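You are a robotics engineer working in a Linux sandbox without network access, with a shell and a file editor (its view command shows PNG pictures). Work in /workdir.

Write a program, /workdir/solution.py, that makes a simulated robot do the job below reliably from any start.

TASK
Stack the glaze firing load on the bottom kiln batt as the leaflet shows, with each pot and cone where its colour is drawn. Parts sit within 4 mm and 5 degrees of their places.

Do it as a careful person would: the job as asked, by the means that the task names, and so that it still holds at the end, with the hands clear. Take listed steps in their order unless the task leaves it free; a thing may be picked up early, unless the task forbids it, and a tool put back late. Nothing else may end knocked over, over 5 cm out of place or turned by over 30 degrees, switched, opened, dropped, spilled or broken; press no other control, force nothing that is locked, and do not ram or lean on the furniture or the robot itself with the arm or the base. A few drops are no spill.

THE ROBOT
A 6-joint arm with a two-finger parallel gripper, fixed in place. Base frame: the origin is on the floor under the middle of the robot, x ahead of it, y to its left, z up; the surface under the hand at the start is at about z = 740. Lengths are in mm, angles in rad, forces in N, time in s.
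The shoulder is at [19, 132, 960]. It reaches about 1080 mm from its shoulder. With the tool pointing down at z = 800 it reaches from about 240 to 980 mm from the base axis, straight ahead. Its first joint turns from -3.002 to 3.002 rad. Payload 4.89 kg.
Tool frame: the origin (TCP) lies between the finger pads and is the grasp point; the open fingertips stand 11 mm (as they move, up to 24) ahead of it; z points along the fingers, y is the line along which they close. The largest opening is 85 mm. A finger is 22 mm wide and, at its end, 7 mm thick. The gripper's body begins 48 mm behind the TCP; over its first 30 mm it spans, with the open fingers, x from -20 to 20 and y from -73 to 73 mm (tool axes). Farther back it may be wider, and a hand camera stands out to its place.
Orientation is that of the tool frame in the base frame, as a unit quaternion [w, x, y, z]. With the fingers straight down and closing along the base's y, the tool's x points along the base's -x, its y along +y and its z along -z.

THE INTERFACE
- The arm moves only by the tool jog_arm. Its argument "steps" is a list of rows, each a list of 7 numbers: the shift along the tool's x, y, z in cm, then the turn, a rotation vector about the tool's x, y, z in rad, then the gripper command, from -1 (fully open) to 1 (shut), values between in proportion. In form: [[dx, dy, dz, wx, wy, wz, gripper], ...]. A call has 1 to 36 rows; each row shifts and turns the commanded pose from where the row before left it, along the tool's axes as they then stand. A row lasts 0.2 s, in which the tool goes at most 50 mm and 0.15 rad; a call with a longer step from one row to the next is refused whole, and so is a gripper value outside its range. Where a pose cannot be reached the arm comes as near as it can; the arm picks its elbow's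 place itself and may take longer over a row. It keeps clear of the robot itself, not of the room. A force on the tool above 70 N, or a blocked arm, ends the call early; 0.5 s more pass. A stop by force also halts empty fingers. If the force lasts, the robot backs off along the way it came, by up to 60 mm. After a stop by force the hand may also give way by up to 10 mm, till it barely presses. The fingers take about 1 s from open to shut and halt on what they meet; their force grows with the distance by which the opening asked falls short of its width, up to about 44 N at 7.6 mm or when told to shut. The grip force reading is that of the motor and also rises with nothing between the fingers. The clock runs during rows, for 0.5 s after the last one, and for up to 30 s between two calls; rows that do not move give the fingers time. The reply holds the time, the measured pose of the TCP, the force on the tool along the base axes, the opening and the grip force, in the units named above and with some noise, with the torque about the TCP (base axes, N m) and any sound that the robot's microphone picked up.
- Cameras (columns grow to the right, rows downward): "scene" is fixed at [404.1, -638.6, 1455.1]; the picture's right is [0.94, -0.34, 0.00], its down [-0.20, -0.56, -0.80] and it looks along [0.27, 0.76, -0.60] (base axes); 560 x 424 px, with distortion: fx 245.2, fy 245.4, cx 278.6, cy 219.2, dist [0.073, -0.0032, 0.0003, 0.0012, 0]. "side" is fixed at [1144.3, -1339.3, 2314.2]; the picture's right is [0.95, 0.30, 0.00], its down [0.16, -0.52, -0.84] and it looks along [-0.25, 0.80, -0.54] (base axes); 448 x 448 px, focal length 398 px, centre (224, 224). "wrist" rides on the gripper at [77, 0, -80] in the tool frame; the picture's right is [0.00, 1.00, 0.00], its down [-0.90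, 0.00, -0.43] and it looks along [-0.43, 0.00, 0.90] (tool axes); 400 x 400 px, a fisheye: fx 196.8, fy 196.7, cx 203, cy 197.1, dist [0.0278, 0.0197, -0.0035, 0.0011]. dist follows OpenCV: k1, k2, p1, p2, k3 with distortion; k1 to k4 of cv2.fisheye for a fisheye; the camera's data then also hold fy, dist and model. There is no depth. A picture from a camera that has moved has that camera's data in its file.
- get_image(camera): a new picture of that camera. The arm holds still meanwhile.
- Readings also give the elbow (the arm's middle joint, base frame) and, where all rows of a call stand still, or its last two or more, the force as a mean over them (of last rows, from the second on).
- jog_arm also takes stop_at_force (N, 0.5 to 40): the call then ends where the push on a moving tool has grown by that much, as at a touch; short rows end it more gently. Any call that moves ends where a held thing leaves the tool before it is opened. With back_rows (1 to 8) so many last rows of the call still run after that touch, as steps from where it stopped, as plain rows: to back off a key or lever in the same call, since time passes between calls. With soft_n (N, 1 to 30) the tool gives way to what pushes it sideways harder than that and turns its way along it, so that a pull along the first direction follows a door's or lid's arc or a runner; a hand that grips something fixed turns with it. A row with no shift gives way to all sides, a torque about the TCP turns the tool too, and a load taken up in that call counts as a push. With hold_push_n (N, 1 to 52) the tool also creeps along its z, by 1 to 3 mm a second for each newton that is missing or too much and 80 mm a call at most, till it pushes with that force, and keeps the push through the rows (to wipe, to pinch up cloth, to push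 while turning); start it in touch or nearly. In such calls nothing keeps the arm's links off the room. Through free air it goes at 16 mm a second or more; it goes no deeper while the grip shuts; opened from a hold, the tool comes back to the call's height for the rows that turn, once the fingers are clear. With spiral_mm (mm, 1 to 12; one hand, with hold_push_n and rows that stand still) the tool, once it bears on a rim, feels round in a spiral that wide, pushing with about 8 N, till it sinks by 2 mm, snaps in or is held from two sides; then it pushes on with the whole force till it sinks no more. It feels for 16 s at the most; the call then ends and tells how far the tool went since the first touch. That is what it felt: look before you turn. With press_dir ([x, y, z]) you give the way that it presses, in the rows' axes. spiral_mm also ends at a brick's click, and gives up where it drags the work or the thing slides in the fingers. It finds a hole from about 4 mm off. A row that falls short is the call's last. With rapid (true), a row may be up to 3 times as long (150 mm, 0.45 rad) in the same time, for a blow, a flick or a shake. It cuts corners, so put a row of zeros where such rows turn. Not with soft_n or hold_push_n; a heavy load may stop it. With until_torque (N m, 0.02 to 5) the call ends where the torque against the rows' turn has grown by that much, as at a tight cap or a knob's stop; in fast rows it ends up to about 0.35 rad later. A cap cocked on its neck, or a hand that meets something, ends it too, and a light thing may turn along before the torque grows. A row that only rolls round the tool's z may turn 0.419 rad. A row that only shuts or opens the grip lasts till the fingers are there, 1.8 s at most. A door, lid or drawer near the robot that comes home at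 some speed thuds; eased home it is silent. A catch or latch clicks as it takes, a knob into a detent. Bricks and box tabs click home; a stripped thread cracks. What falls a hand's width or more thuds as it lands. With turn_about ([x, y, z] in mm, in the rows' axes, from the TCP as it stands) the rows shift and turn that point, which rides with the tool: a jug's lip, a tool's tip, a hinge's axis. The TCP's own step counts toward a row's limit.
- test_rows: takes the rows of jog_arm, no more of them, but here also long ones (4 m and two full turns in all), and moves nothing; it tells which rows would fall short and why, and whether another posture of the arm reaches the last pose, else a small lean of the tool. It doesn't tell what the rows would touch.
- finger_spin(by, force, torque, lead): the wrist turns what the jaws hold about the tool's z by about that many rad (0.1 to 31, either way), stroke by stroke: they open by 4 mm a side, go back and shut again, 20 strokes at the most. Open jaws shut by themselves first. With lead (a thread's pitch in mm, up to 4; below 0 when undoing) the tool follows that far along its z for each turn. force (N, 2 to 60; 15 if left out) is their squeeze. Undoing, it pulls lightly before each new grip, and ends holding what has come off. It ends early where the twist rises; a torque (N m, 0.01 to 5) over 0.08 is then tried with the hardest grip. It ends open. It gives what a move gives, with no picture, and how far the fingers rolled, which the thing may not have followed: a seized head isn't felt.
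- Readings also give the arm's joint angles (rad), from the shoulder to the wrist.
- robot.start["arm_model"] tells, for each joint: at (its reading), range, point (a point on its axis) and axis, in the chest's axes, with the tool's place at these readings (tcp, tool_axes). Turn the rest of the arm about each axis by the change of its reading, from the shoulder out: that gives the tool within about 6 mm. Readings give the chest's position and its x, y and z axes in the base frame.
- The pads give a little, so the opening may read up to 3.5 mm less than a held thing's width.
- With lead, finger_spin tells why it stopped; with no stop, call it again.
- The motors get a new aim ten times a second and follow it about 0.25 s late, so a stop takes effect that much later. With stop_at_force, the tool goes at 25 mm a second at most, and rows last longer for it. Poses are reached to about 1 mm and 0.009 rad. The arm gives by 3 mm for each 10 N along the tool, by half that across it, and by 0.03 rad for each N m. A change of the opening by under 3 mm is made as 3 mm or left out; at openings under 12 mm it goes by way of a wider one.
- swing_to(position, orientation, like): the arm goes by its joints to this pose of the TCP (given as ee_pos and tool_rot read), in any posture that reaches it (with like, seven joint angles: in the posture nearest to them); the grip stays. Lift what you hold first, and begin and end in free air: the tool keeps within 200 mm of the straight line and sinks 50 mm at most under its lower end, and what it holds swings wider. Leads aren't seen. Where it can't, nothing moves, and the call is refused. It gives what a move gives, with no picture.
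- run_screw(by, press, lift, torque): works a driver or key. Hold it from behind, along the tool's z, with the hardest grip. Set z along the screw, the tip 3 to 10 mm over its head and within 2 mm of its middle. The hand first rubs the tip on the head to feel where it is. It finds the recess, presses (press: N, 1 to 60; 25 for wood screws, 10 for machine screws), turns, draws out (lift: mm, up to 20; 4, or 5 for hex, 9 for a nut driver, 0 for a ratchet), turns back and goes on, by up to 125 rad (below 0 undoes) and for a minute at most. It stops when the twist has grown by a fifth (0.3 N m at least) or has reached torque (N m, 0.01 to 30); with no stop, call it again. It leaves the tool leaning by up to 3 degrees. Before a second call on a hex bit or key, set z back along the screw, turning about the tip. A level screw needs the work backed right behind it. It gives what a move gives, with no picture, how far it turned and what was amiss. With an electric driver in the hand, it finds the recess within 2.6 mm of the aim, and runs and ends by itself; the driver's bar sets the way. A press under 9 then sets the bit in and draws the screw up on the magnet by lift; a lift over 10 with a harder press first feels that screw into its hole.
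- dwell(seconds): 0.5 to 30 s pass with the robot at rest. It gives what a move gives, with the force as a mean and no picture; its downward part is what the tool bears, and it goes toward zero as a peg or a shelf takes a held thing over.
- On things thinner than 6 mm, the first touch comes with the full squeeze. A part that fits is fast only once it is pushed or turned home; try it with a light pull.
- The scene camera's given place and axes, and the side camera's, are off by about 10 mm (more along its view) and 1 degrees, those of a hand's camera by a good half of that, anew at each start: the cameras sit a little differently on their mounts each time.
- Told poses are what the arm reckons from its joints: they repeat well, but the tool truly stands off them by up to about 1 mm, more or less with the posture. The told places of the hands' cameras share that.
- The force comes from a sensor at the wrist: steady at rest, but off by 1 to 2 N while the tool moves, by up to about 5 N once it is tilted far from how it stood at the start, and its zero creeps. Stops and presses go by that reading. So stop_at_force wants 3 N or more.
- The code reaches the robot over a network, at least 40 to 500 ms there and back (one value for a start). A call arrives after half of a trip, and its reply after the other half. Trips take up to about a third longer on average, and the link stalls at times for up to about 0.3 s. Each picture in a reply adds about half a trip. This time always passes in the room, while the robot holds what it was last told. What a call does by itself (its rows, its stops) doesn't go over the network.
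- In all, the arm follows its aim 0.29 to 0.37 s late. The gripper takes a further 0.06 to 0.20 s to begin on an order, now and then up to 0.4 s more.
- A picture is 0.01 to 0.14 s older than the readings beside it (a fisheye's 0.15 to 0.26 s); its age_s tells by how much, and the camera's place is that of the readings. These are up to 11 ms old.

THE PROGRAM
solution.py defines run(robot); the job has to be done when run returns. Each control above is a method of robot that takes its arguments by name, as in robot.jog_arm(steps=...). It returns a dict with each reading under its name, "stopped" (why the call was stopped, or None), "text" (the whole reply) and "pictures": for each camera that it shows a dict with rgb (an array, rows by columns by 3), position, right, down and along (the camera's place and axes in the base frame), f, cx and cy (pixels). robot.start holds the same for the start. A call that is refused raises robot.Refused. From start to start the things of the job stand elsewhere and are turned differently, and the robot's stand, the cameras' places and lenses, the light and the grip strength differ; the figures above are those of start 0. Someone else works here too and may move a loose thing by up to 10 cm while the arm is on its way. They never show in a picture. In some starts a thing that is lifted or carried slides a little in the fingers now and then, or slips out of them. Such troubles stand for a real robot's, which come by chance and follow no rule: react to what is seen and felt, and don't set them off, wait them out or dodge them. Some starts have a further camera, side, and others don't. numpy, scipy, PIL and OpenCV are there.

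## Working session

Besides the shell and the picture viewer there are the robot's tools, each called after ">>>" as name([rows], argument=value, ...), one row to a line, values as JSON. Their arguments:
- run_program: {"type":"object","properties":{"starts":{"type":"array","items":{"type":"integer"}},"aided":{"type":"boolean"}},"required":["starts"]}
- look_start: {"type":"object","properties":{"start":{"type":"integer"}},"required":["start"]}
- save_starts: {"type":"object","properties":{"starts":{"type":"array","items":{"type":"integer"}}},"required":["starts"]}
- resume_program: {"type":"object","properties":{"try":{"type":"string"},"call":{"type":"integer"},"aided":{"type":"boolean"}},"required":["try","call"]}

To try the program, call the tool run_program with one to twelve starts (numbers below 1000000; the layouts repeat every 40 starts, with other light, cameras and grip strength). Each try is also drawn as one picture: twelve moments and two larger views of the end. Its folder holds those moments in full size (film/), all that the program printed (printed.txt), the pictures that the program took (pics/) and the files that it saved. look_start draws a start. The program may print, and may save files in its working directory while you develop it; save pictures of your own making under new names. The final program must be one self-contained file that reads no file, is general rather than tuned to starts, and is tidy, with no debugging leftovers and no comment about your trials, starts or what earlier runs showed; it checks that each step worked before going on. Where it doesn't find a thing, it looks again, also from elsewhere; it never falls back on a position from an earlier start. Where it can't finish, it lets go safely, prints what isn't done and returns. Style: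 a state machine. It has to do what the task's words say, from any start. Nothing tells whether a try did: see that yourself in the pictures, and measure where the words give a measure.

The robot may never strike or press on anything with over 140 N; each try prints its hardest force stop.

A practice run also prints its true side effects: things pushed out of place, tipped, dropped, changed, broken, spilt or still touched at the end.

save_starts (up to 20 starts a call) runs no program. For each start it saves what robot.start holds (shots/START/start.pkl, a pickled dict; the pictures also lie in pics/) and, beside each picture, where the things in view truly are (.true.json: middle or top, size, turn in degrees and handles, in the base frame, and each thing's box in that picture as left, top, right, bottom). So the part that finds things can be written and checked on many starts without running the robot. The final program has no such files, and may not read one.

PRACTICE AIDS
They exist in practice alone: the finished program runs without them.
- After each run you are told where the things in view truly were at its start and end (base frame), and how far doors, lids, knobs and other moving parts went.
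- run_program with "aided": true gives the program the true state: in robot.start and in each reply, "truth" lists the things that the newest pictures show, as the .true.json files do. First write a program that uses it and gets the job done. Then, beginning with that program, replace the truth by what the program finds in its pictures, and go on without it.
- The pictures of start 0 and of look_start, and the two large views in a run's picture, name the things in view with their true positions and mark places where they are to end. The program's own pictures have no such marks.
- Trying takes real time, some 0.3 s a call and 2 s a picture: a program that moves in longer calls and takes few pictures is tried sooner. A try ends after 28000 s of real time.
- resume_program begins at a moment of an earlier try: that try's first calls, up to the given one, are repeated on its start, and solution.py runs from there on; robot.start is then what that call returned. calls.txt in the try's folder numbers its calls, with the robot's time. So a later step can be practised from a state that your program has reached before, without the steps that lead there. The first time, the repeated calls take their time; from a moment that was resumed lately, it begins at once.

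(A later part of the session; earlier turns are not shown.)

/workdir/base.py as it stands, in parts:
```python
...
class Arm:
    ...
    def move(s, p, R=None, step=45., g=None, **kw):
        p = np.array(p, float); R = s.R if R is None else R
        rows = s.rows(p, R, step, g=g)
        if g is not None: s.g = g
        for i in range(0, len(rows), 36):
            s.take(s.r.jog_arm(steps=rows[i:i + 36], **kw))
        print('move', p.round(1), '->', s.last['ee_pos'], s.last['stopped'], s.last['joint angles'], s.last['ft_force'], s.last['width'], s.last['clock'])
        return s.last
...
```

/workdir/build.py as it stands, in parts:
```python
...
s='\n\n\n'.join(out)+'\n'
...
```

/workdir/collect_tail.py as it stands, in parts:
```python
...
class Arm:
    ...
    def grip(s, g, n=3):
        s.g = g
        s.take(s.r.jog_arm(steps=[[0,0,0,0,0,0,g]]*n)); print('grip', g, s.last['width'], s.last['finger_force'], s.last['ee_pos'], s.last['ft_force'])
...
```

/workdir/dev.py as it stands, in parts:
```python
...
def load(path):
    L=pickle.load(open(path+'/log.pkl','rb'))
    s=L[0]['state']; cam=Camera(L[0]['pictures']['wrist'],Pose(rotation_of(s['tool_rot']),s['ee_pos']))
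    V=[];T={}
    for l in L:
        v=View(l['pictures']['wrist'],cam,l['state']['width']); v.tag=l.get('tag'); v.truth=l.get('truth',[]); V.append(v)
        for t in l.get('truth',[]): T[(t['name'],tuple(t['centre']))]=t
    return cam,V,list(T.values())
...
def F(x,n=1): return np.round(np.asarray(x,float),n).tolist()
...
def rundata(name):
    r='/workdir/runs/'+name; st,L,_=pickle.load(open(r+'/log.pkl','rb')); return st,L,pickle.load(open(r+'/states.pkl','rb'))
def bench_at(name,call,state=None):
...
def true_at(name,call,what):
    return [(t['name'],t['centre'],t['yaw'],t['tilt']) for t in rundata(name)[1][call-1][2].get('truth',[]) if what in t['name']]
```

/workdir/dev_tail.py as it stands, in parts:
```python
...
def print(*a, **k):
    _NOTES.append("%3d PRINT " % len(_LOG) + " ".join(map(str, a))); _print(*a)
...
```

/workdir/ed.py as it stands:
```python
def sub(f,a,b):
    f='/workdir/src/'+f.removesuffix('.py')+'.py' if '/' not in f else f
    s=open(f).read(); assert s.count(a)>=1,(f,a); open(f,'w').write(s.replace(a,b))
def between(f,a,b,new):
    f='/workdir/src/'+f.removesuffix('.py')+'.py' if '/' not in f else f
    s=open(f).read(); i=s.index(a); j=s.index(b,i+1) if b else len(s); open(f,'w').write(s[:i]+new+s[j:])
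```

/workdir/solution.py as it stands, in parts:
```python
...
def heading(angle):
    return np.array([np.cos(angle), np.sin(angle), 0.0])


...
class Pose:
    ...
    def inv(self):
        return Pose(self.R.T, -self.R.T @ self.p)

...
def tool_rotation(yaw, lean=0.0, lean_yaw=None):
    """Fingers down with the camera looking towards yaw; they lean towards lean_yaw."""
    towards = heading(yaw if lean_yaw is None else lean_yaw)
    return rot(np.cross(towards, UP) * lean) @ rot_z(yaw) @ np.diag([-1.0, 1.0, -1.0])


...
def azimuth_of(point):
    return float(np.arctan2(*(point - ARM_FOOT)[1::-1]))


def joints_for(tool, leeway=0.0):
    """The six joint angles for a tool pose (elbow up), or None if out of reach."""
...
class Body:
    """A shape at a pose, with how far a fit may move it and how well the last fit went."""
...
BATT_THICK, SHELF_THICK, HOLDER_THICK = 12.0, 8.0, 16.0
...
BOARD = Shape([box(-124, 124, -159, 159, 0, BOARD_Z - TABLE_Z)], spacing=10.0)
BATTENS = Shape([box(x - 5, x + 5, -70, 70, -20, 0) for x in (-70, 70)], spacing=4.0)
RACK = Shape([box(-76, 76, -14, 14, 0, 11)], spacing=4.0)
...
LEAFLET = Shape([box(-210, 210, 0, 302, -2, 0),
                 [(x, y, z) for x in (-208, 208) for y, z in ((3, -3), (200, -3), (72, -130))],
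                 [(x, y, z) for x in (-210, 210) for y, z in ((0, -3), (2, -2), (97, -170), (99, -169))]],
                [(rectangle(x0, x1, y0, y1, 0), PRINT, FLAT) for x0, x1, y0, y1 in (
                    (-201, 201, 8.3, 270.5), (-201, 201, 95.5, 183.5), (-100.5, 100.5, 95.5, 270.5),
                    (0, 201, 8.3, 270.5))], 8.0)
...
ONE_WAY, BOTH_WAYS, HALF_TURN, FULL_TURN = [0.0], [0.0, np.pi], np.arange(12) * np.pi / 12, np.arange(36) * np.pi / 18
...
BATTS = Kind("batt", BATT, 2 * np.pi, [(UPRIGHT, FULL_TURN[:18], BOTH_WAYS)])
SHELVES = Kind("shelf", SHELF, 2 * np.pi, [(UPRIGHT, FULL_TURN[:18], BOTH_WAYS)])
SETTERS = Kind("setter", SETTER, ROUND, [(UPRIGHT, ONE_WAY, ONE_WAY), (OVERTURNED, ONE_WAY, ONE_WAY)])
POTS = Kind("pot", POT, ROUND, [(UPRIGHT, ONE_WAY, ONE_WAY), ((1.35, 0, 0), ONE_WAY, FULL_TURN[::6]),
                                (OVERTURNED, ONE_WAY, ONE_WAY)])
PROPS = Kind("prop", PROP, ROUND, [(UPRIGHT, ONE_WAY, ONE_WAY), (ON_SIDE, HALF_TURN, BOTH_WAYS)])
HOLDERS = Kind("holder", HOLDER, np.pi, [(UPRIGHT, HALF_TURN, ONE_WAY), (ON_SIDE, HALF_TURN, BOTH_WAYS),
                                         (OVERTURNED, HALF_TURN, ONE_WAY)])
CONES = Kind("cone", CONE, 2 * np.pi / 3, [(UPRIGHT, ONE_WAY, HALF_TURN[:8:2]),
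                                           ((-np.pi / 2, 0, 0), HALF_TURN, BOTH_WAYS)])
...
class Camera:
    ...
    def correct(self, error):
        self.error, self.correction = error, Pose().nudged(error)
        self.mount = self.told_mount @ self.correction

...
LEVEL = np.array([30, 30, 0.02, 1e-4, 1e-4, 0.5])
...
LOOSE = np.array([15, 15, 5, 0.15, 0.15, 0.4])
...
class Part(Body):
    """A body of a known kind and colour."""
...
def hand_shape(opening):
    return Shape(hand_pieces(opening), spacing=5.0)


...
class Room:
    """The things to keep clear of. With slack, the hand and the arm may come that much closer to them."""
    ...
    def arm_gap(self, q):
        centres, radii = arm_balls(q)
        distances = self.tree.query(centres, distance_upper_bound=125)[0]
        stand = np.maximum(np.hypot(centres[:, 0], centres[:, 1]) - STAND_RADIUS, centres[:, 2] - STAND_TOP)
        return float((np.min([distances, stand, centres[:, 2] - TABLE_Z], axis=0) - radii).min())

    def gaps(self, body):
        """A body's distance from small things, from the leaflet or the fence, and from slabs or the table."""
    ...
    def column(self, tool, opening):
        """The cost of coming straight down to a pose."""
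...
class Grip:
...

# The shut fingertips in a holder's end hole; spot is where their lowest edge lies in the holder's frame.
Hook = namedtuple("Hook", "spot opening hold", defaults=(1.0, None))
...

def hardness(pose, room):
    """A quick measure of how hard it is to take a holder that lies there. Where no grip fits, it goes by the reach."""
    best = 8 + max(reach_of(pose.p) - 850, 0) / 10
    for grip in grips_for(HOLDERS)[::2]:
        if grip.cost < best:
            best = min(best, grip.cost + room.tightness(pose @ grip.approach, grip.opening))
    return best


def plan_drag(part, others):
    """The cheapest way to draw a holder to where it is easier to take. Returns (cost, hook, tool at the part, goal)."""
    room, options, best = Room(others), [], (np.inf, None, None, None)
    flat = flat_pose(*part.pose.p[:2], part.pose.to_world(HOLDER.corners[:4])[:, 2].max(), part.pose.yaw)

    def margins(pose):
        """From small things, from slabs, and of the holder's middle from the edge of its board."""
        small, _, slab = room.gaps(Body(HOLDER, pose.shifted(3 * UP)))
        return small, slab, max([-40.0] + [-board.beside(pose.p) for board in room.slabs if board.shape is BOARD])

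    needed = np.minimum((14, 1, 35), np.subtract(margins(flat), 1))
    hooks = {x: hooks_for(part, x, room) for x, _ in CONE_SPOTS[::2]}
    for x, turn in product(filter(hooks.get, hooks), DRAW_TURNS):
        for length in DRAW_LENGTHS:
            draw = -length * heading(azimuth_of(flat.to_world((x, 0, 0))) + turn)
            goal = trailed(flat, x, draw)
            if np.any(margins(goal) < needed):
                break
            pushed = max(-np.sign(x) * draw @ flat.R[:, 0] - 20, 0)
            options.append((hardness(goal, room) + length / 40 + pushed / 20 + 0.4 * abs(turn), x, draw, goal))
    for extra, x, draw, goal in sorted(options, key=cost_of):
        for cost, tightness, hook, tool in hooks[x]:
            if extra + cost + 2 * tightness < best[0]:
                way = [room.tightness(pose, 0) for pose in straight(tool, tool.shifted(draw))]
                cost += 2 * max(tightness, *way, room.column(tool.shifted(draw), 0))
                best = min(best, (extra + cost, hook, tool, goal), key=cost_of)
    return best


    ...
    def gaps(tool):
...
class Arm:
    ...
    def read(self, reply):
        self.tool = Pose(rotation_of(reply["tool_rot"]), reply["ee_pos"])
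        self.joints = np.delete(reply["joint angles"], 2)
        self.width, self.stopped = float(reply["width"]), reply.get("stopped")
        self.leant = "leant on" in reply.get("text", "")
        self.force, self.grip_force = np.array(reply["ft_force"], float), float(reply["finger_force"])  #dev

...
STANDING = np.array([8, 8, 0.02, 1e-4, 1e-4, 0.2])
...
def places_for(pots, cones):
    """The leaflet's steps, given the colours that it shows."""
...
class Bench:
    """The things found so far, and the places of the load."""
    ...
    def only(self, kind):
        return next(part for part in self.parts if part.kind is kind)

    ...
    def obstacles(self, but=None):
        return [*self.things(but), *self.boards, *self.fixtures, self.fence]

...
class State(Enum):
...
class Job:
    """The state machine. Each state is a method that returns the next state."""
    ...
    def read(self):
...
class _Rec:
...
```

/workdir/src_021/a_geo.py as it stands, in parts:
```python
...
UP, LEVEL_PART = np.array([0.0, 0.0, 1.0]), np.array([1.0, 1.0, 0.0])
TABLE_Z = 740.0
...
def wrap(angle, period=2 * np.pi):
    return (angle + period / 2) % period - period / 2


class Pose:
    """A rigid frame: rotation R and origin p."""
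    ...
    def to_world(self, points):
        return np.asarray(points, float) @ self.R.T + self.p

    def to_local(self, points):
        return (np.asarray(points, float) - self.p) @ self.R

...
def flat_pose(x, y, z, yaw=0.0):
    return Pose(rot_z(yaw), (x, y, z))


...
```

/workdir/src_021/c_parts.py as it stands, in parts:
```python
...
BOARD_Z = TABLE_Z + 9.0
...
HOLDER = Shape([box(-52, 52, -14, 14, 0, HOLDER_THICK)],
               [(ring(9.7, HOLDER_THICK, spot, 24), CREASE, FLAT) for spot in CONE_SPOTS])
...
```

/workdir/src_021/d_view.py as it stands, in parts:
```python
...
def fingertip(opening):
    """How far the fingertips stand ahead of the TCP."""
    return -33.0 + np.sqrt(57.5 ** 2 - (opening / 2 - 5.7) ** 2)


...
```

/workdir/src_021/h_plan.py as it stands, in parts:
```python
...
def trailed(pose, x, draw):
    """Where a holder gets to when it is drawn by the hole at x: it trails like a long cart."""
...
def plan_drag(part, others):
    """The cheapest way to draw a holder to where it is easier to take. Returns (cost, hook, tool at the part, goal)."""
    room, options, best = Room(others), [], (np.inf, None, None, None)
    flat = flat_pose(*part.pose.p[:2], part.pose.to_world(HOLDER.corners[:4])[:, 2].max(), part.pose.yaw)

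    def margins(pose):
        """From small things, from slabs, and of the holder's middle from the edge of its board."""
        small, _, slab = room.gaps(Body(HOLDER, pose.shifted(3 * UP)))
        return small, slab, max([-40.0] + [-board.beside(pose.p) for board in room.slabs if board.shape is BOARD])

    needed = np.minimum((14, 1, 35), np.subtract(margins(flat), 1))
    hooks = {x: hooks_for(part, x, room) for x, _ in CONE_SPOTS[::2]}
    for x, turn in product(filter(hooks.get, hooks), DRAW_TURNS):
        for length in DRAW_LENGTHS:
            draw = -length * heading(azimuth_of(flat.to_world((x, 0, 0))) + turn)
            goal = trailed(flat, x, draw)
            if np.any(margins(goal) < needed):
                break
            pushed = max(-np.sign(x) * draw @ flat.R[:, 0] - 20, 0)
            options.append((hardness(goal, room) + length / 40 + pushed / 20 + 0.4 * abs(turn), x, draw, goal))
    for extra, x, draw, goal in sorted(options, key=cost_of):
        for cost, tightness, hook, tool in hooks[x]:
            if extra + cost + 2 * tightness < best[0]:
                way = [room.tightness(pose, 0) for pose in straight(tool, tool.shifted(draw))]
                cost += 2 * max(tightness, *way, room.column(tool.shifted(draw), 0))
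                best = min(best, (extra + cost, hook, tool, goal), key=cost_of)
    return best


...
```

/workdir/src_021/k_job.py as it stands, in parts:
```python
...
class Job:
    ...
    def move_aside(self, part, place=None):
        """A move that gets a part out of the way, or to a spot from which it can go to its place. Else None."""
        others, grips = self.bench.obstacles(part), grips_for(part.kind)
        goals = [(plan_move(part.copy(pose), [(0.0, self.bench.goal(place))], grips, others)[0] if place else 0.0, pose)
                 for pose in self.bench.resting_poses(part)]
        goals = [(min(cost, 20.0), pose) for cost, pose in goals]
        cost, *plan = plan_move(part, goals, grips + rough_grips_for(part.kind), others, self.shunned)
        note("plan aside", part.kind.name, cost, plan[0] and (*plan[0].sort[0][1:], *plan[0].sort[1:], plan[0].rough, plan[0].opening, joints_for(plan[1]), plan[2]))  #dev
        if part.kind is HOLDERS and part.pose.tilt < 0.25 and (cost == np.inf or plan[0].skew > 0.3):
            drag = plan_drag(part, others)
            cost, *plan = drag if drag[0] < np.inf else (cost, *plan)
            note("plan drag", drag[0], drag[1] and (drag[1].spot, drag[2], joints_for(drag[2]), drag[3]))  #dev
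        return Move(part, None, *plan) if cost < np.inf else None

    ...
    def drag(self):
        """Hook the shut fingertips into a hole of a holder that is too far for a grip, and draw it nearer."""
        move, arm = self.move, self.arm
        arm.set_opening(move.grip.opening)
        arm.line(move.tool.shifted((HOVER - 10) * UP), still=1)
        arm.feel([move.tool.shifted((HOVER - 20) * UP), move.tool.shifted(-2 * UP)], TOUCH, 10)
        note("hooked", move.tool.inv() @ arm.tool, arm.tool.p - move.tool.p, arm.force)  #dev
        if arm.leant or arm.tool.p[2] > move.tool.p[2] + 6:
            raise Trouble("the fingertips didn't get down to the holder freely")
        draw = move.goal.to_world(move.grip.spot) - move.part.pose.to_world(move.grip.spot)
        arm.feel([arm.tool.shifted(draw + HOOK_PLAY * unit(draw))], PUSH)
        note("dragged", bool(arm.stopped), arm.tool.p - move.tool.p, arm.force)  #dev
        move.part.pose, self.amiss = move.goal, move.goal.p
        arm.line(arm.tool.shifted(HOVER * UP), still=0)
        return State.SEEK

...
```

```bash
cd /workdir && cat rp.py inject.py build.py; sed -n 1,40p dev_tail.py; sed -n 1,50p src/d_view.py
```

```text
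"""Replay a recorded try with the solution.py that made it (or the current one), stopping at a call."""
import sys,pickle,glob,os,types,importlib.util
os.environ['LOUD']=os.environ.get('LOUD','')
import numpy as np,cv2
np.set_printoptions(suppress=True,linewidth=200)
class Stop(Exception): pass
class Fake:
    class Refused(Exception): pass
    def __init__(s,start,log,upto): s.start,s.log,s.i,s.upto=start,log,0,upto
    def __getattr__(s,n):
        def f(**k):
            if s.i>=min(s.upto,len(s.log)): raise Stop
            m,kk,o=s.log[s.i]; s.i+=1
            if m!=n: print('diverged at',s.i); raise Stop
            return o
        return f
def module(path):
    spec=importlib.util.spec_from_file_location('sol',path); m=importlib.util.module_from_spec(spec); spec.loader.exec_module(m); return m
def replay(name,upto=10**9,own=True):
    r=glob.glob('/workdir/runs/'+name)[0]; st,L,_=pickle.load(open(r+'/log.pkl','rb'))
    m=module(r+'/solution.py' if own else '/workdir/solution.py')
    job=m.JOB=m.Job(m._Rec(Fake(st,L,upto)))
    try: job.run()
    except Stop: pass
    return m,job,L

_carry = Job.carry; _PLAN = None
def _dropping(job):
    global _PLAN
    if _PLAN is None:
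        rng = np.random.RandomState(int(job.arm.robot.start["pictures"]["wrist"]["rgb"].astype(int).sum()) % 2**31)
        _PLAN = {k: [rng.randint(n), rng.uniform(30, 70)] for k, n, p in INJECT if rng.rand() < p}; _print("inject", _PLAN)
    name = job.move.part.kind.name
    if name in _PLAN and job.move.place:
        _PLAN[name][0] -= 1
        if _PLAN[name][0] < 0:
            h = _PLAN.pop(name)[1]; arm = job.arm; o = arm.opening; note("INJECT", name, h)
            arm.line(job.move.tool.shifted(h * UP)); arm.set_opening(job.move.grip.width + 8); arm.jog([arm.tool], 3); arm.set_opening(o)
    return _carry(job)
Job.carry = _dropping
import glob,sys,re
dev = len(sys.argv)<2 or sys.argv[1]!='final'
out=[]
for f in sorted(glob.glob('/workdir/src/[a-z]_*.py')):
    lines=[l for l in open(f).read().split('\n') if not re.match(r'from [a-z]_\w+ import \*',l) and (dev or not l.endswith('#dev'))]
    out.append('\n'.join(lines).strip('\n'))
s='\n\n\n'.join(out)+'\n'
if dev: s+=open('/workdir/dev_tail.py').read()
open('/workdir/solution.py','w').write(s); compile(s,'solution.py','exec'); print(len(s.split('\n')),'lines')

import pickle, time, os, traceback
_T0 = time.time(); _SN = []; _LOG = []
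def _f(x):
    if isinstance(x, Pose):
        return "<%.1f %.1f %.1f y%.1f t%.1f>" % (*x.p, np.degrees(x.yaw), np.degrees(x.tilt))
    if isinstance(x, (bool, np.bool_)): return str(bool(x))
    if isinstance(x, (float, np.floating)): return "%.2f" % x
    if isinstance(x, np.ndarray): return "[" + " ".join(_f(v) for v in x) + "]"
    if isinstance(x, (tuple, list)): return "(" + " ".join(_f(v) for v in x) + ")"
    return str(x)
_NOTES = []; _STATES = []
def _state(job):
    b, m, c = job.bench, job.move, job.arm.camera; P = lambda p: p and (p.R, p.p)
    return dict(parts=[(p.kind.name, p.colour, P(p.pose), p.held, next((i for i, q in enumerate(b.places) if q.part is p), None), bool(m and m.part is p), p.give is STANDING) for p in b.parts],
                leaflet=P(b.leaflet.pose), boards=[P(x.pose) for x in b.boards], fixtures=[(x.shape is RACK, P(x.pose)) for x in b.fixtures],
                mount=P(c.told_mount), error=c.error, cast=c.cast, move=m and dict(goal=P(m.goal), hold=P(m.hold), tool=P(m.tool), place=m.place and b.places.index(m.place)))
def note(*a):
    _NOTES.append("%3d %4.0f " % (len(_LOG), time.time() - _T0) + " ".join(_f(x) for x in a))
    if a[0] == "==" and JOB.bench: _STATES.append((len(_LOG), a[1], _state(JOB)))
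    if os.environ.get("LOUD"): print(_NOTES[-1], flush=True)
def snap(view, bodies, others, zoom=2):
    im = cv2.resize(view.rgb.astype(np.uint8)[:, :, ::-1], None, fx=zoom, fy=zoom, interpolation=cv2.INTER_CUBIC).copy()
    for b in bodies:
        _, px, _, k = visible_contour(b, view, in_the_way(others, b, view.place.p))
        for p, kk in zip((px + .5) * zoom - .5, k):
            cv2.circle(im, tuple((p * 16).round().astype(int)), 12, [(0, 0, 255), (255, 0, 255), (0, 200, 0)][kk], -1, cv2.LINE_AA, 4)
    _SN.append(("s%03d" % len(_LOG), cv2.imencode(".jpg", im, [1, 88])[1]))
class _Rec:
    def __init__(s, r): s.r, s.start, s.Refused = r, r.start, r.Refused
    def __getattr__(s, n):
        def f(**k):
            o = getattr(s.r, n)(**k); _LOG.append((n, k, o)); return o
        return f
_print = print
def print(*a, **k):
    _NOTES.append("%3d PRINT " % len(_LOG) + " ".join(map(str, a))); _print(*a)
def run(robot):
    global JOB
    try:
from c_parts import *
# ---------------------------------------------------------------- colours
# log(red / green), log(blue / green), their spread along and across the hue, log brightness, its spread

COLOURS = {
    "white": (0.02, -0.08, 0.060, 0.025, -0.10, 0.25),
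    "clay": (0.11, -0.15, 0.045, 0.025, 0.03, 0.16),
    "grey": (0.03, -0.05, 0.070, 0.035, -1.00, 0.25),
    "terracotta": (0.45, -0.26, 0.080, 0.050, -0.32, 0.28),
    "red": (0.65, -0.16, 0.090, 0.055, -0.50, 0.28),
    "blue": (-0.26, 0.39, 0.090, 0.035, -0.75, 0.30),
    "yellow": (0.18, -0.88, 0.200, 0.070, -0.38, 0.30),
    "teal": (-0.65, -0.05, 0.170, 0.070, -0.80, 0.35),
    "pink": (0.45, 0.10, 0.100, 0.060, -0.43, 0.33),
    "green": (-0.32, -0.58, 0.130, 0.080, -0.85, 0.40),
    "board": (0.145, -0.26, 0.040, 0.028, -0.05, 0.16),
    "dark wood": (0.24, -0.28, 0.100, 0.035, -0.80, 0.35),
    "table": (-0.16, 0.15, 0.060, 0.030, -0.15, 0.25),
}
NEUTRAL, PLATE_TINT = np.array([-0.03, 0.0]), np.array([0.02, -0.095])


def tints(rgb):
    logs = np.log(rgb + 6.0)
    return logs[..., 0] - logs[..., 1], logs[..., 2] - logs[..., 1]


def classify(rgb, exposure, cast):
    """For each colour, how likely it is (0 to 255) that each pixel shows it."""
    red, blue = tints(rgb)
    brightness = np.log((rgb.max(-1) + 1) / exposure)
    clipped = (rgb[..., 0] > 250) & (rgb[..., 1] < 250)
    odds = {}
    for name, (mean_red, mean_blue, lengthwise, crosswise, level, spread) in COLOURS.items():
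        cos, sin = unit(np.array([mean_red, mean_blue]) - NEUTRAL).tolist()
        a, b = red - float(mean_red + cast[0]), blue - float(mean_blue + cast[1])
        a = np.where(clipped & (a < 0), 0.3 * a, a)
        miss = (((a * cos + b * sin) / lengthwise) ** 2 + ((b * cos - a * sin) / crosswise) ** 2
                + ((brightness - level) / spread) ** 2)
        odds[name] = (1 + miss / 6) ** -4.5 / (lengthwise * crosswise * spread)
    total = sum(odds.values()) + 1.0
    odds["white"] += odds.pop("clay")
    return {name: (255 * value / total + 0.5).astype(np.uint8) for name, value in odds.items()}


# ---------------------------------------------------------------- the hand and its camera


def fingertip(opening):
    """How far the fingertips stand ahead of the TCP."""
```

```bash
cd /workdir && export OMP_NUM_THREADS=1 OPENBLAS_NUM_THREADS=1 && cat > t_dragged.py <<'E'
from dev import *
for r in sys.argv[1:]:
    name=os.path.basename(r); st,L,S=rundata(name)
    for (c,n,D),(c2,n2,_) in zip(S,S[1:]):
        if n=='DRAG' and n2=='SEEK':
            def tp(k):
                t=true_at(name,k,'holder'); return flat_pose(*t[0][1][:2],749,np.radians(t[0][2])) if t else None
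            a,b=tp(c),tp(c2); t0,t1=np.array(L[c2-3][2]['ee_pos']),np.array(L[c2-2][2]['ee_pos']); d=(t1-t0)*LEVEL_PART
            tool=Pose(*D['move']['tool']); x=36*np.sign(a.to_local(tool.to_world((0,0,fingertip(0))))[0])
            g=trailed(a,x,d); rel=lambda p: F([*(p.to_world((x,0,0))-a.to_world((x,0,0)))[:2],np.degrees(wrap(p.yaw-a.yaw,np.pi))],0)
            loc=a.R.T@d*np.sign(x)
            print(name,c,'draw',F(d[:2],0),'along/across',F(loc[:2],0),'z',round(min(tool.to_world((s,0,fingertip(0)))[2] for s in(-11,11))-749),'model',rel(g),'true',rel(b),'Fz',L[c2-3][2]['ft_force'][2],L[c2-2][2]['ft_force'][2],'dz',F([t0[2]-tool.p[2],t1[2]-tool.p[2]]), 'stop',bool(L[c2-2][2]['stopped']))
    rundata.cache_clear()
E
python t_dragged.py runs/021_* runs/020_* runs/019_*
```

```text
021_start1131 199 draw [-49.0, -22.0] along/across [-3.0, -54.0] z 11 model [-47.0, -21.0, -23.0] true [-45.0, -20.0, -25.0] Fz 0.0 -1.2 dz [-1.4, -1.6] stop False
021_start1138 202 draw [45.0, -78.0] along/across [-21.0, 87.0] z 11 model [43.0, -75.0, 38.0] true [42.0, -78.0, 55.0] Fz 0.9 3.4 dz [-1.9, -2.3] stop False
021_start1141 197 draw [-42.0, -53.0] along/across [41.0, -53.0] z 14 model [-40.0, -51.0, -19.0] true [-44.0, -54.0, -16.0] Fz 3.6 1.1 dz [-0.5, -2.2] stop False
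021_start1141 210 draw [-12.0, 4.0] along/across [-4.0, -12.0] z 11 model [-9.0, 3.0, -4.0] true [-9.0, 4.0, -4.0] Fz 3.0 2.4 dz [-0.8, -1.9] stop False
021_start1146 199 draw [-20.0, -66.0] along/across [58.0, -37.0] z 11 model [-19.0, -63.0, -13.0] true [-18.0, -64.0, -10.0] Fz 1.9 2.1 dz [-1.6, -2.6] stop False
021_start1146 212 draw [-32.0, -85.0] along/across [81.0, -41.0] z 11 model [-31.0, -82.0, -13.0] true [-31.0, -84.0, -2.0] Fz 2.7 4.6 dz [-1.7, -2.0] stop False
021_start1155 199 draw [-11.0, -38.0] along/across [-25.0, 30.0] z 11 model [-10.0, -35.0, 14.0] true [-9.0, -36.0, 14.0] Fz 0.0 -0.3 dz [0.5, 0.2] stop False
021_start1156 198 draw [-53.0, -16.0] along/across [-13.0, -53.0] z 11 model [-50.0, -15.0, -24.0] true [-49.0, -15.0, -25.0] Fz 2.0 3.2 dz [-2.7, -1.4] stop False
021_start1186 207 draw [-21.0, -67.0] along/across [59.0, -39.0] z 11 model [-20.0, -64.0, -13.0] true [-20.0, -64.0, -10.0] Fz -1.5 -0.3 dz [-1.5, -1.4] stop False
021_start1186 220 draw [-25.0, -66.0] along/across [63.0, -31.0] z 11 model [-24.0, -63.0, -11.0] true [-22.0, -65.0, -2.0] Fz 2.7 3.1 dz [-0.8, -1.0] stop False
021_start1186 233 draw [2.0, -40.0] along/across [40.0, -1.0] z 11 model [1.0, -37.0, -0.0] true [1.0, -40.0, 0.0] Fz 2.8 1.5 dz [-0.9, -0.6] stop False
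020_start1083 198 draw [-37.0, -16.0] along/across [2.0, -40.0] z 11 model [-34.0, -15.0, -16.0] true [-36.0, -13.0, -19.0] Fz -0.8 -1.0 dz [-1.7, -2.4] stop False
020_start1088 195 draw [-36.0, -17.0] along/across [40.0, 6.0] z 14 model [-33.0, -16.0, 2.0] true [-37.0, -17.0, 0.0] Fz 1.3 -0.6 dz [0.0, -1.4] stop False
020_start1089 221 draw [-35.0, -19.0] along/across [25.0, -31.0] z 11 model [-33.0, -18.0, -12.0] true [-32.0, -19.0, -11.0] Fz 0.9 1.3 dz [-1.9, -2.9] stop False
020_start1095 193 draw [-38.0, -10.0] along/across [17.0, -36.0] z 11 model [-35.0, -9.0, -14.0] true [-34.0, -8.0, -14.0] Fz -0.2 0.1 dz [-1.3, -1.6] stop False
020_start1101 198 draw [-35.0, -16.0] along/across [7.0, -38.0] z 13 model [-33.0, -15.0, -15.0] true [-35.0, -17.0, -20.0] Fz 0.6 1.1 dz [-2.1, -1.4] stop False
020_start1101 211 draw [-26.0, -14.0] along/across [17.0, -25.0] z 11 model [-24.0, -13.0, -9.0] true [-21.0, -13.0, -9.0] Fz 0.8 -0.6 dz [-0.2, 0.0] stop False
020_start1106 201 draw [-37.0, -15.0] along/across [4.0, -40.0] z 11 model [-34.0, -14.0, -16.0] true [-34.0, -13.0, -20.0] Fz -1.4 -0.9 dz [-1.8, -2.1] stop False
020_start1106 214 draw [-22.0, -11.0] along/across [-13.0, 21.0] z 11 model [-19.0, -10.0, 9.0] true [-19.0, -8.0, 8.0] Fz -1.5 -0.7 dz [-1.8, -1.7] stop False
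020_start1106 227 draw [-8.0, -4.0] along/across [-4.0, 9.0] z 11 model [-6.0, -3.0, 3.0] true [-5.0, -0.0, 3.0] Fz -0.5 -1.7 dz [-0.1, -0.6] stop False
019_start1042 197 draw [-36.0, -18.0] along/across [20.0, 35.0] z 11 model [-33.0, -17.0, 13.0] true [-33.0, -17.0, 17.0] Fz 0.1 0.7 dz [-1.4, -1.8] stop False
019_start1043 215 draw [-36.0, -14.0] along/across [1.0, -39.0] z 11 model [-33.0, -13.0, -16.0] true [-34.0, -14.0, -8.0] Fz 2.9 1.9 dz [-0.2, -0.9] stop False
019_start1055 199 draw [-38.0, -11.0] along/across [18.0, -35.0] z 11 model [-35.0, -10.0, -14.0] true [-33.0, -10.0, -12.0] Fz 2.9 0.4 dz [0.3, -2.0] stop False
```

```bash
cd /workdir && export OMP_NUM_THREADS=1 OPENBLAS_NUM_THREADS=1 && cat > resume_tail.py <<'E'

def _restore(job):
    st, L, _ = pickle.load(open('/workdir/runs/%s/log.pkl' % R_NAME, 'rb')); del L
    S = pickle.load(open('/workdir/runs/%s/states.pkl' % R_NAME, 'rb')); c, n, D = [s for s in S if s[0] <= R_CALL and s[1] == 'CHOOSE'][-1]
    KINDS = {k.name: k for k in (BATTS, SHELVES, SETTERS, POTS, PROPS, HOLDERS, CONES)}
    B = Bench([], Body(LEAFLET, Pose(*D['leaflet']), LEVEL, 'white')); B.places = places_for(['blue', 'yellow', 'teal', 'pink', 'green'], ['red', 'white', 'grey'])
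    B.boards = [Body(BOARD, Pose(*p), LEVEL, 'board') for p in D['boards']]; B.fixtures = [Body(RACK if r else BATTENS, Pose(*p)) for r, p in D['fixtures']]
    for k, col, p, held, i, mine, standing in D['parts']:
        q = Part(KINDS[k], col, Pose(*p), STANDING if standing else LOOSE); B.parts.append(q)
        if i is not None: B.places[i].part = q
    for pl in B.places:
        if pl.part: pl.seat = B.only(pl.base).pose.inv() @ pl.part.pose
    cam = job.arm.camera; cam.told_mount = Pose(*D['mount']); cam.correct(D['error']); cam.calibrated = True; cam.cast = D['cast']
    job.bench = B; job.surveys = 1; job.arm.read(job.arm.robot.dwell(seconds=0.5))
    return State.CHOOSE
Job.overview = _restore
_rec_init = _Rec.__init__
def _init(s, r):
    _rec_init(s, r); s.start = pickle.load(open('/workdir/runs/%s/log.pkl' % R_NAME, 'rb'))[0]
_Rec.__init__ = _init
E
cat > res.sh <<'E'
#!/bin/sh
# res.sh NAME CALL [extra file]: dev build that goes on from a saved state
cd /workdir && python build.py && echo "R_NAME, R_CALL = '$1', $2" >> solution.py && cat resume_tail.py >> solution.py && [ -n "$3" ] && cat $3 >> solution.py; true
E
chmod +x res.sh
python - <<'E'
from ed import *
between('h_plan','# The shut fingertips','def hardness','''# The shut fingertips in a holder's end hole or pressed on its end; spot is where their lowest edge lies in its frame.
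Hook = namedtuple("Hook", "spot opening hold", defaults=(1.0, None))
HOOK_PLAY = 3.0
DRAW_TURNS, DRAW_LENGTHS = np.radians([0, 25, -25, 50, -50, 75, -75, 100, -100]), (12, 20, 30, 40, 55, 70, 90)


def hooks_for(part, x, room):
    """The ways to set the fingertips at the hole at x, as (cost, tightness, hook, tool); the cheapest first."""
    options, hole = [], part.pose.to_world((x, 0, HOLDER_THICK))
    out, up = azimuth_of(hole), part.pose.R[:, 2]
    spots = [(0.0, hole - 5 * up), (1.6, hole - 3 * up - 3.3 * heading(out)), (2.3, hole - 2 * up - 4.5 * heading(out)),
             (3.0, part.pose.to_world((np.sign(x) * 48.5, 0, HOLDER_THICK)))]
    for (cost, spot), turn, lean, back in product(spots, np.arange(-0.5, 0.6, 0.125), np.arange(0.45, 0.9, 0.08), BOTH_WAYS):
        R = tool_rotation(out + turn + back, lean, out + turn)
        edge = min((R @ (side, 0, fingertip(0)) for side in (-11, 11)), key=lambda corner: corner[2])
        tool = Pose(R, spot - edge)
        options.append((cost + abs(turn) + abs(lean - 0.6), room.column(tool, 0), Hook(part.pose.to_local(spot)), tool))
    return sorted((option for option in options if option[1] < np.inf), key=lambda option: sum(option[:2]))


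def trailed(pose, x, draw, length):
    """Where a holder gets to when it is drawn by the hole at x, if it trails like a cart of that length."""
    for _ in range(10):
        hook = pose.to_world((x, 0, 0)) + draw / 10
        axis = np.sign(x) * (hook - pose.to_world((x - np.sign(x) * length, 0, 0)))
        pose = flat_pose(*hook, np.arctan2(axis[1], axis[0])) @ flat_pose(-x, 0, 0)
    return pose


''')
sub('h_plan','''            goal = trailed(flat, x, draw)
            if np.any(margins(goal) < needed):
                break
''','''            goal, *extremes = (trailed(flat, x, draw, cart) for cart in (130, 85, 900))
            if any(np.any(margins(pose) < needed) for pose in extremes):
                break
''')
E
cat > t_pd.py <<'E'
from dev import *
for a in sys.argv[1:]:
    name,call=a.split('@'); B=bench_at(name,int(call),'CHOOSE'); H=B.only(HOLDERS); obs=B.obstacles(H); t0=time.time()
    c,hook,tool,goal=plan_drag(H,obs)
    print(a,F(H.pose.p),round(c,1),hook and (F(hook.spot),F(joints_for(tool),2),'arm',round(Room(obs).arm_gap(joints_for(tool)),1),F(Room(obs).gaps(Body(hand_shape(0),tool))),F(goal.p),round(np.degrees(goal.yaw))),round(time.time()-t0))
E
python t_pd.py 021_start1128@210 021_start1146@197 021_start1146@210 021_start1146@264 021_start1138@200 021_start1141@195
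```

```text
021_start1128@210 [995.7, 428.3, 749.0] 9.4 ([48.5, -0.0, 16.0], [0.26, 1.22, 0.76, 2.49, 1.42, -0.26], 'arm', 8.5, [16.2, 40.0, 16.0], [976.4, 385.2, 749.0], -145) 2
021_start1146@197 [958.0, 424.6, 749.0] 22.2 ([-36.0, 0.0, 11.0], [0.21, 1.23, 0.78, 2.58, 1.32, 2.76], 'arm', 9.3, [20.3, 40.0, 11.0], [941.8, 339.9, 749.0], 90) 4
021_start1146@210 [945.5, 361.5, 749.0] 7.9 ([-36.0, 0.0, 11.0], [0.15, 1.16, 0.84, 2.38, 1.33, 2.61], 'arm', 36.2, [11.9, 40.0, 11.0], [930.2, 340.3, 749.0], 86) 9
021_start1146@264 [915.2, 276.4, 752.8] 3.1 ([-36.0, -0.0, 11.0], [0.04, 1.01, 1.19, 2.65, 1.28, 2.6], 'arm', 29.5, [16.6, 40.0, 14.5], [915.4, 264.4, 756.6], 93) 5
021_start1138@200 [439.7, 946.5, 749.0] 8.3 ([36.0, 0.0, 11.0], [1.01, 1.25, 0.8, 2.69, 1.29, 2.78], 'arm', 4.8, [18.2, 40.0, 11.0], [459.9, 912.0, 749.0], -140) 2
021_start1141@195 [936.7, 509.6, 749.0] 15.2 ([-36.8, 3.2, 13.0], [0.31, 1.25, 0.79, 2.71, 1.38, 2.9], 'arm', 3.7, [28.5, 40.0, 13.0], [901.7, 484.3, 749.0], 82) 2
```

```bash
cd /workdir && export OMP_NUM_THREADS=1 OPENBLAS_NUM_THREADS=1 && python - <<'E'
from ed import *
sub('h_plan','''    flat = flat_pose(*part.pose.p[:2], part.pose.to_world(HOLDER.corners[:4])[:, 2].max(), part.pose.yaw)
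''','''    flat = flat_pose(*part.pose.p[:2], BOARD_Z if part.pose.p[2] > TABLE_Z + 3 else TABLE_Z, part.pose.yaw)
''')
sub('k_job','part.pose.tilt < 0.25 and (cost','part.pose.tilt < 0.5 and (cost')
sub('k_job','''        draw = move.goal.to_world(move.grip.spot) - move.part.pose.to_world(move.grip.spot)
''','''        draw = (move.goal.to_world(move.grip.spot) - move.part.pose.to_world(move.grip.spot)) * LEVEL_PART
''')
E
python t_pd.py 021_start1146@264; sed -n 205,214p runs/021_start1128/calls.txt | cut -c1-150; ./res.sh 021_start1128 210
```

```text
021_start1146@264 [915.2, 276.4, 752.8] 3.1 ([-36.0, -0.0, 11.0], [0.04, 1.01, 1.19, 2.65, 1.28, 2.6], 'arm', 29.5, [16.6, 40.0, 14.5], [915.4, 264.4, 749.0], 93) 5
205 517.6 s jog_arm
206 517.7 s get_image
207 523.5 s jog_arm
208 525.1 s jog_arm
209 527.5 s jog_arm
210 527.6 s get_image
211 535.0 s jog_arm
212 535.1 s get_image
213 537.0 s jog_arm
214 540.4 s jog_arm
2491 lines
```

>>> resume_program(try="021_start1128", call=210, aided=true)

```text
start 1128: the program ran to its end; ended at 805 s after 124 calls; force stops 0; side effects: none; picture: runs/022_start1128/film.png
truly, at the start (base frame, mm): bottom kiln batt middle [841.0, 116.0, 750.0], turned 3.0 degrees; kiln prop middle [598.0, -283.0, 776.0], turned 40.0 degrees; round setter middle [955.0, -268.0, 754.0], turned 90.0 degrees; kiln prop middle [685.0, -162.0, 785.0], turned 7.0 degrees; round setter middle [955.0, -180.0, 754.0], turned 90.0 degrees; kiln prop middle [682.0, -98.0, 785.0], turned 64.0 degrees; round setter middle [952.0, -52.0, 754.0], turned 18.0 degrees; blue thumb pot middle [870.0, -82.0, 771.0], turned -53.0 degrees; yellow thumb pot middle [793.0, -268.0, 771.0], turned 90.0 degrees; teal thumb pot middle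 [874.0, -268.0, 771.0], turned 90.0 degrees; pink thumb pot middle [874.0, -180.0, 771.0], turned 90.0 degrees; green thumb pot middle [775.0, -158.0, 771.0], turned 86.0 degrees; perforated shelf middle [769.0, 428.0, 773.0], turned 87.0 degrees; cone holder middle [996.0, 427.0, 757.0], turned -163.0 degrees; red firing cone middle [890.0, 482.0, 779.0], turned 87.0 degrees; white firing cone middle [883.0, 363.0, 779.0], turned 87.0 degrees
truly, at the end (base frame, mm): bottom kiln batt middle [841.0, 116.0, 750.0], turned 3.0 degrees; kiln prop middle [932.0, 62.0, 788.0], turned 76.0 degrees; round setter middle [781.0, 145.0, 757.0], turned 143.0 degrees; kiln prop middle [839.0, 174.0, 788.0], turned 46.0 degrees; round setter middle [900.0, 151.0, 757.0], turned 104.0 degrees; kiln prop middle [757.0, 54.0, 788.0], turned 76.0 degrees; round setter middle [844.0, 80.0, 757.0], turned 19.0 degrees; blue thumb pot middle [782.0, 144.0, 779.0], turned -39.0 degrees; yellow thumb pot middle [844.0, 80.0, 779.0], turned 114.0 degrees; teal thumb pot middle [900.0, 151.0, 779.0], turned 124.0 degrees; pink thumb pot middle [775.0, 147.0, 848.0], turned 118.0 degrees; green thumb pot middle [906.0, 154.0, 848.0], turned 115.0 degrees; perforated shelf middle [843.0, 116.0, 822.0], turned 3.0 degrees; cone holder middle [845.0, 68.0, 834.0], turned -177.0 degrees; red firing cone middle [811.0, 67.0, 860.0], turned 122.0 degrees; white firing cone middle [845.0, 66.0, 860.0], turned 5.0 degrees
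The load is stacked.
calls 124 real 1310 cpu 30
```

```bash
cd /workdir && export OMP_NUM_THREADS=1 OPENBLAS_NUM_THREADS=1 && grep -v "recheck\|candidates\|== " runs/022_start1128/notes.txt | cut -c1-230 | head -30; python - <<'E'
from dev import *
st,L,S=rundata('022_start1128')
for i in range(1,14):
    n,k,o=L[i-1]
    print(i,n,o.get('ee_pos'),o.get('width'),o.get('ft_force'),o.get('stopped'),[ (t['centre'],t['yaw'],t['tilt']) for t in o.get('truth',[]) if 'holder' in t['name']], 'leant' in o['text'])
E
```

```text
  1  740 look ahead inf
  1  741 plan aside holder inf None
  1  743 plan drag 9.36 ([48.50 -0.00 16.00] <947.0 412.4 791.5 y-148.0 t149.6> [0.26 1.22 0.76 2.49 1.42 -0.26] <976.4 385.2 749.0 y-144.9 t0.0>)
  3  752 locate [0.22 0.09 0.00] 0.66 0.96 219 (0.96 0.99 0.99 0.98)
  6  766 hooked <-0.0 -0.1 -0.4 y0.2 t0.2> [-0.10 -0.13 0.34] [-1.60 -0.50 4.00]
  7  775 dragged False [-13.50 -59.03 0.64] [0.70 1.80 3.30]
 15  805 found terracotta holder <982.2 369.4 749.0 y-162.8 t0.0> 0.67 654 True
 15  805 found grey cone <884.1 423.7 749.0 y88.8 t0.0> 0.33 150 True
 15  806 look ahead 3.78
 15  808 plan step 6: green pot at [66.0, 36.0] on the shelf <775.6 -156.9 749.0 y107.7 t0.0> 0.68 (39 12 0.00 7.00 0.14 [-0.42 0.73 1.53 2.39 1.51 -0.46])
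 17  820 locate [0.01 0.05 -0.00] 0.61 0.94 118 (0.98 0.98)
 20  830 gripped <0.8 0.6 -0.7 y0.0 t0.4> [-0.40 -0.50 1.00] 45.50 26.20
 24  847 in hand True [0.02 0.06 0.02] -0.46 0.52 92 45.50
 24  847 track shelf <0.2 -0.2 0.0 y-0.1 t0.0> 0.67 379
 25  859 touch True [-0.22 -0.23 0.74] [-0.30 -0.20 1.50]
 28  867 track shelf <-0.3 -0.2 0.0 y-0.0 t0.0> 0.73 383
 28  867 check <0.6 0.2 0.0 y130.4 t0.0> 0.65 118
 28  868 plan step 6: pink pot at [-66.0, 36.0] on the shelf <874.9 -178.6 749.0 y65.9 t0.0> 0.60 (39 12 0.00 7.00 0.00 [-0.38 1.01 0.94 1.95 1.57 -0.22])
 30  875 locate [0.08 0.06 0.00] 0.61 0.98 110 (0.98)
 33  886 gripped <0.4 0.5 0.4 y-0.3 t0.0> [-0.30 -0.40 0.90] 45.20 25.80
 37  905 in hand True [-0.15 0.15 -0.00] 0.24 0.57 88 45.20
 37  905 track shelf <0.4 -0.1 0.0 y-0.1 t0.0> 0.67 291
 38  918 touch True [-0.19 -0.93 0.15] [0.20 -0.50 1.70]
 41  928 track shelf <0.0 -0.1 0.0 y0.0 t0.0> 0.64 364
 41  928 check <0.3 -0.6 0.0 y88.9 t0.0> 0.53 112
 41  928 plan step 7: terracotta holder at [0.0, -48.0] on the shelf <982.2 369.4 749.0 y-162.8 t0.0> 3.82 (2.00 None -32 7.00 0.42 3.14 [0.24 1.21 0.76 2.39 1.55 -0.06])
 43  933 locate [0.32 0.07 0.00] 0.77 0.96 179 (0.98 0.99 0.96 0.97)
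 46  945 gripped <-0.0 -0.2 0.2 y0.3 t0.4> [-0.50 -0.60 0.90] 28.10 43.00
 50  970 in hand True [-0.61 0.47 -0.04] 0.10 0.68 131 28.10
 50  970 track shelf <0.1 0.5 0.0 y0.2 t0.0> 0.60 298
1 dwell [842.1, 117.0, 905.7] 43.9 [-0.7, -0.4, 0.7] None [([996.0, 427.0, 757.0], -163.0, 0)] False
2 jog_arm [946.2, 413.2, 861.1] 84.8 [-0.8, -0.5, 0.3] None [([996.0, 427.0, 757.0], -163.0, 0)] False
3 get_image None None None None [([996.0, 427.0, 757.0], -163.0, 0)] False
4 jog_arm [946.2, 413.1, 861.2] 0.0 [-0.4, -0.5, 0.7] None [([996.0, 427.0, 757.0], -163.0, 0)] False
5 jog_arm [947.6, 412.7, 851.3] 0.0 [-0.4, -0.2, 0.8] None [([996.0, 427.0, 757.0], -163.0, 0)] False
6 jog_arm [947.1, 412.6, 791.8] 0.0 [-1.6, -0.5, 4.0] None [([996.0, 427.0, 757.0], -163.0, 0)] False
7 jog_arm [933.7, 353.7, 792.1] 0.0 [0.7, 1.8, 3.3] None [([982.0, 368.0, 757.0], -163.0, 0)] False
8 jog_arm [933.7, 352.7, 860.1] 0.0 [-0.2, -0.6, 0.3] None [([982.0, 368.0, 757.0], -163.0, 0)] False
9 jog_arm [913.2, 353.2, 891.4] 85.1 [0.1, -0.1, 0.8] None [([982.0, 368.0, 757.0], -163.0, 0)] False
10 get_image None None None None [([982.0, 368.0, 757.0], -163.0, 0)] False
11 jog_arm [914.1, 376.7, 895.7] 85.1 [-0.4, -0.4, 0.5] None [([982.0, 368.0, 757.0], -163.0, 0)] False
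12 get_image None None None None [([982.0, 368.0, 757.0], -163.0, 0)] False
13 jog_arm [923.7, 341.6, 892.6] 85.1 [-0.8, -0.3, 0.6] None [([982.0, 368.0, 757.0], -163.0, 0)] False
```

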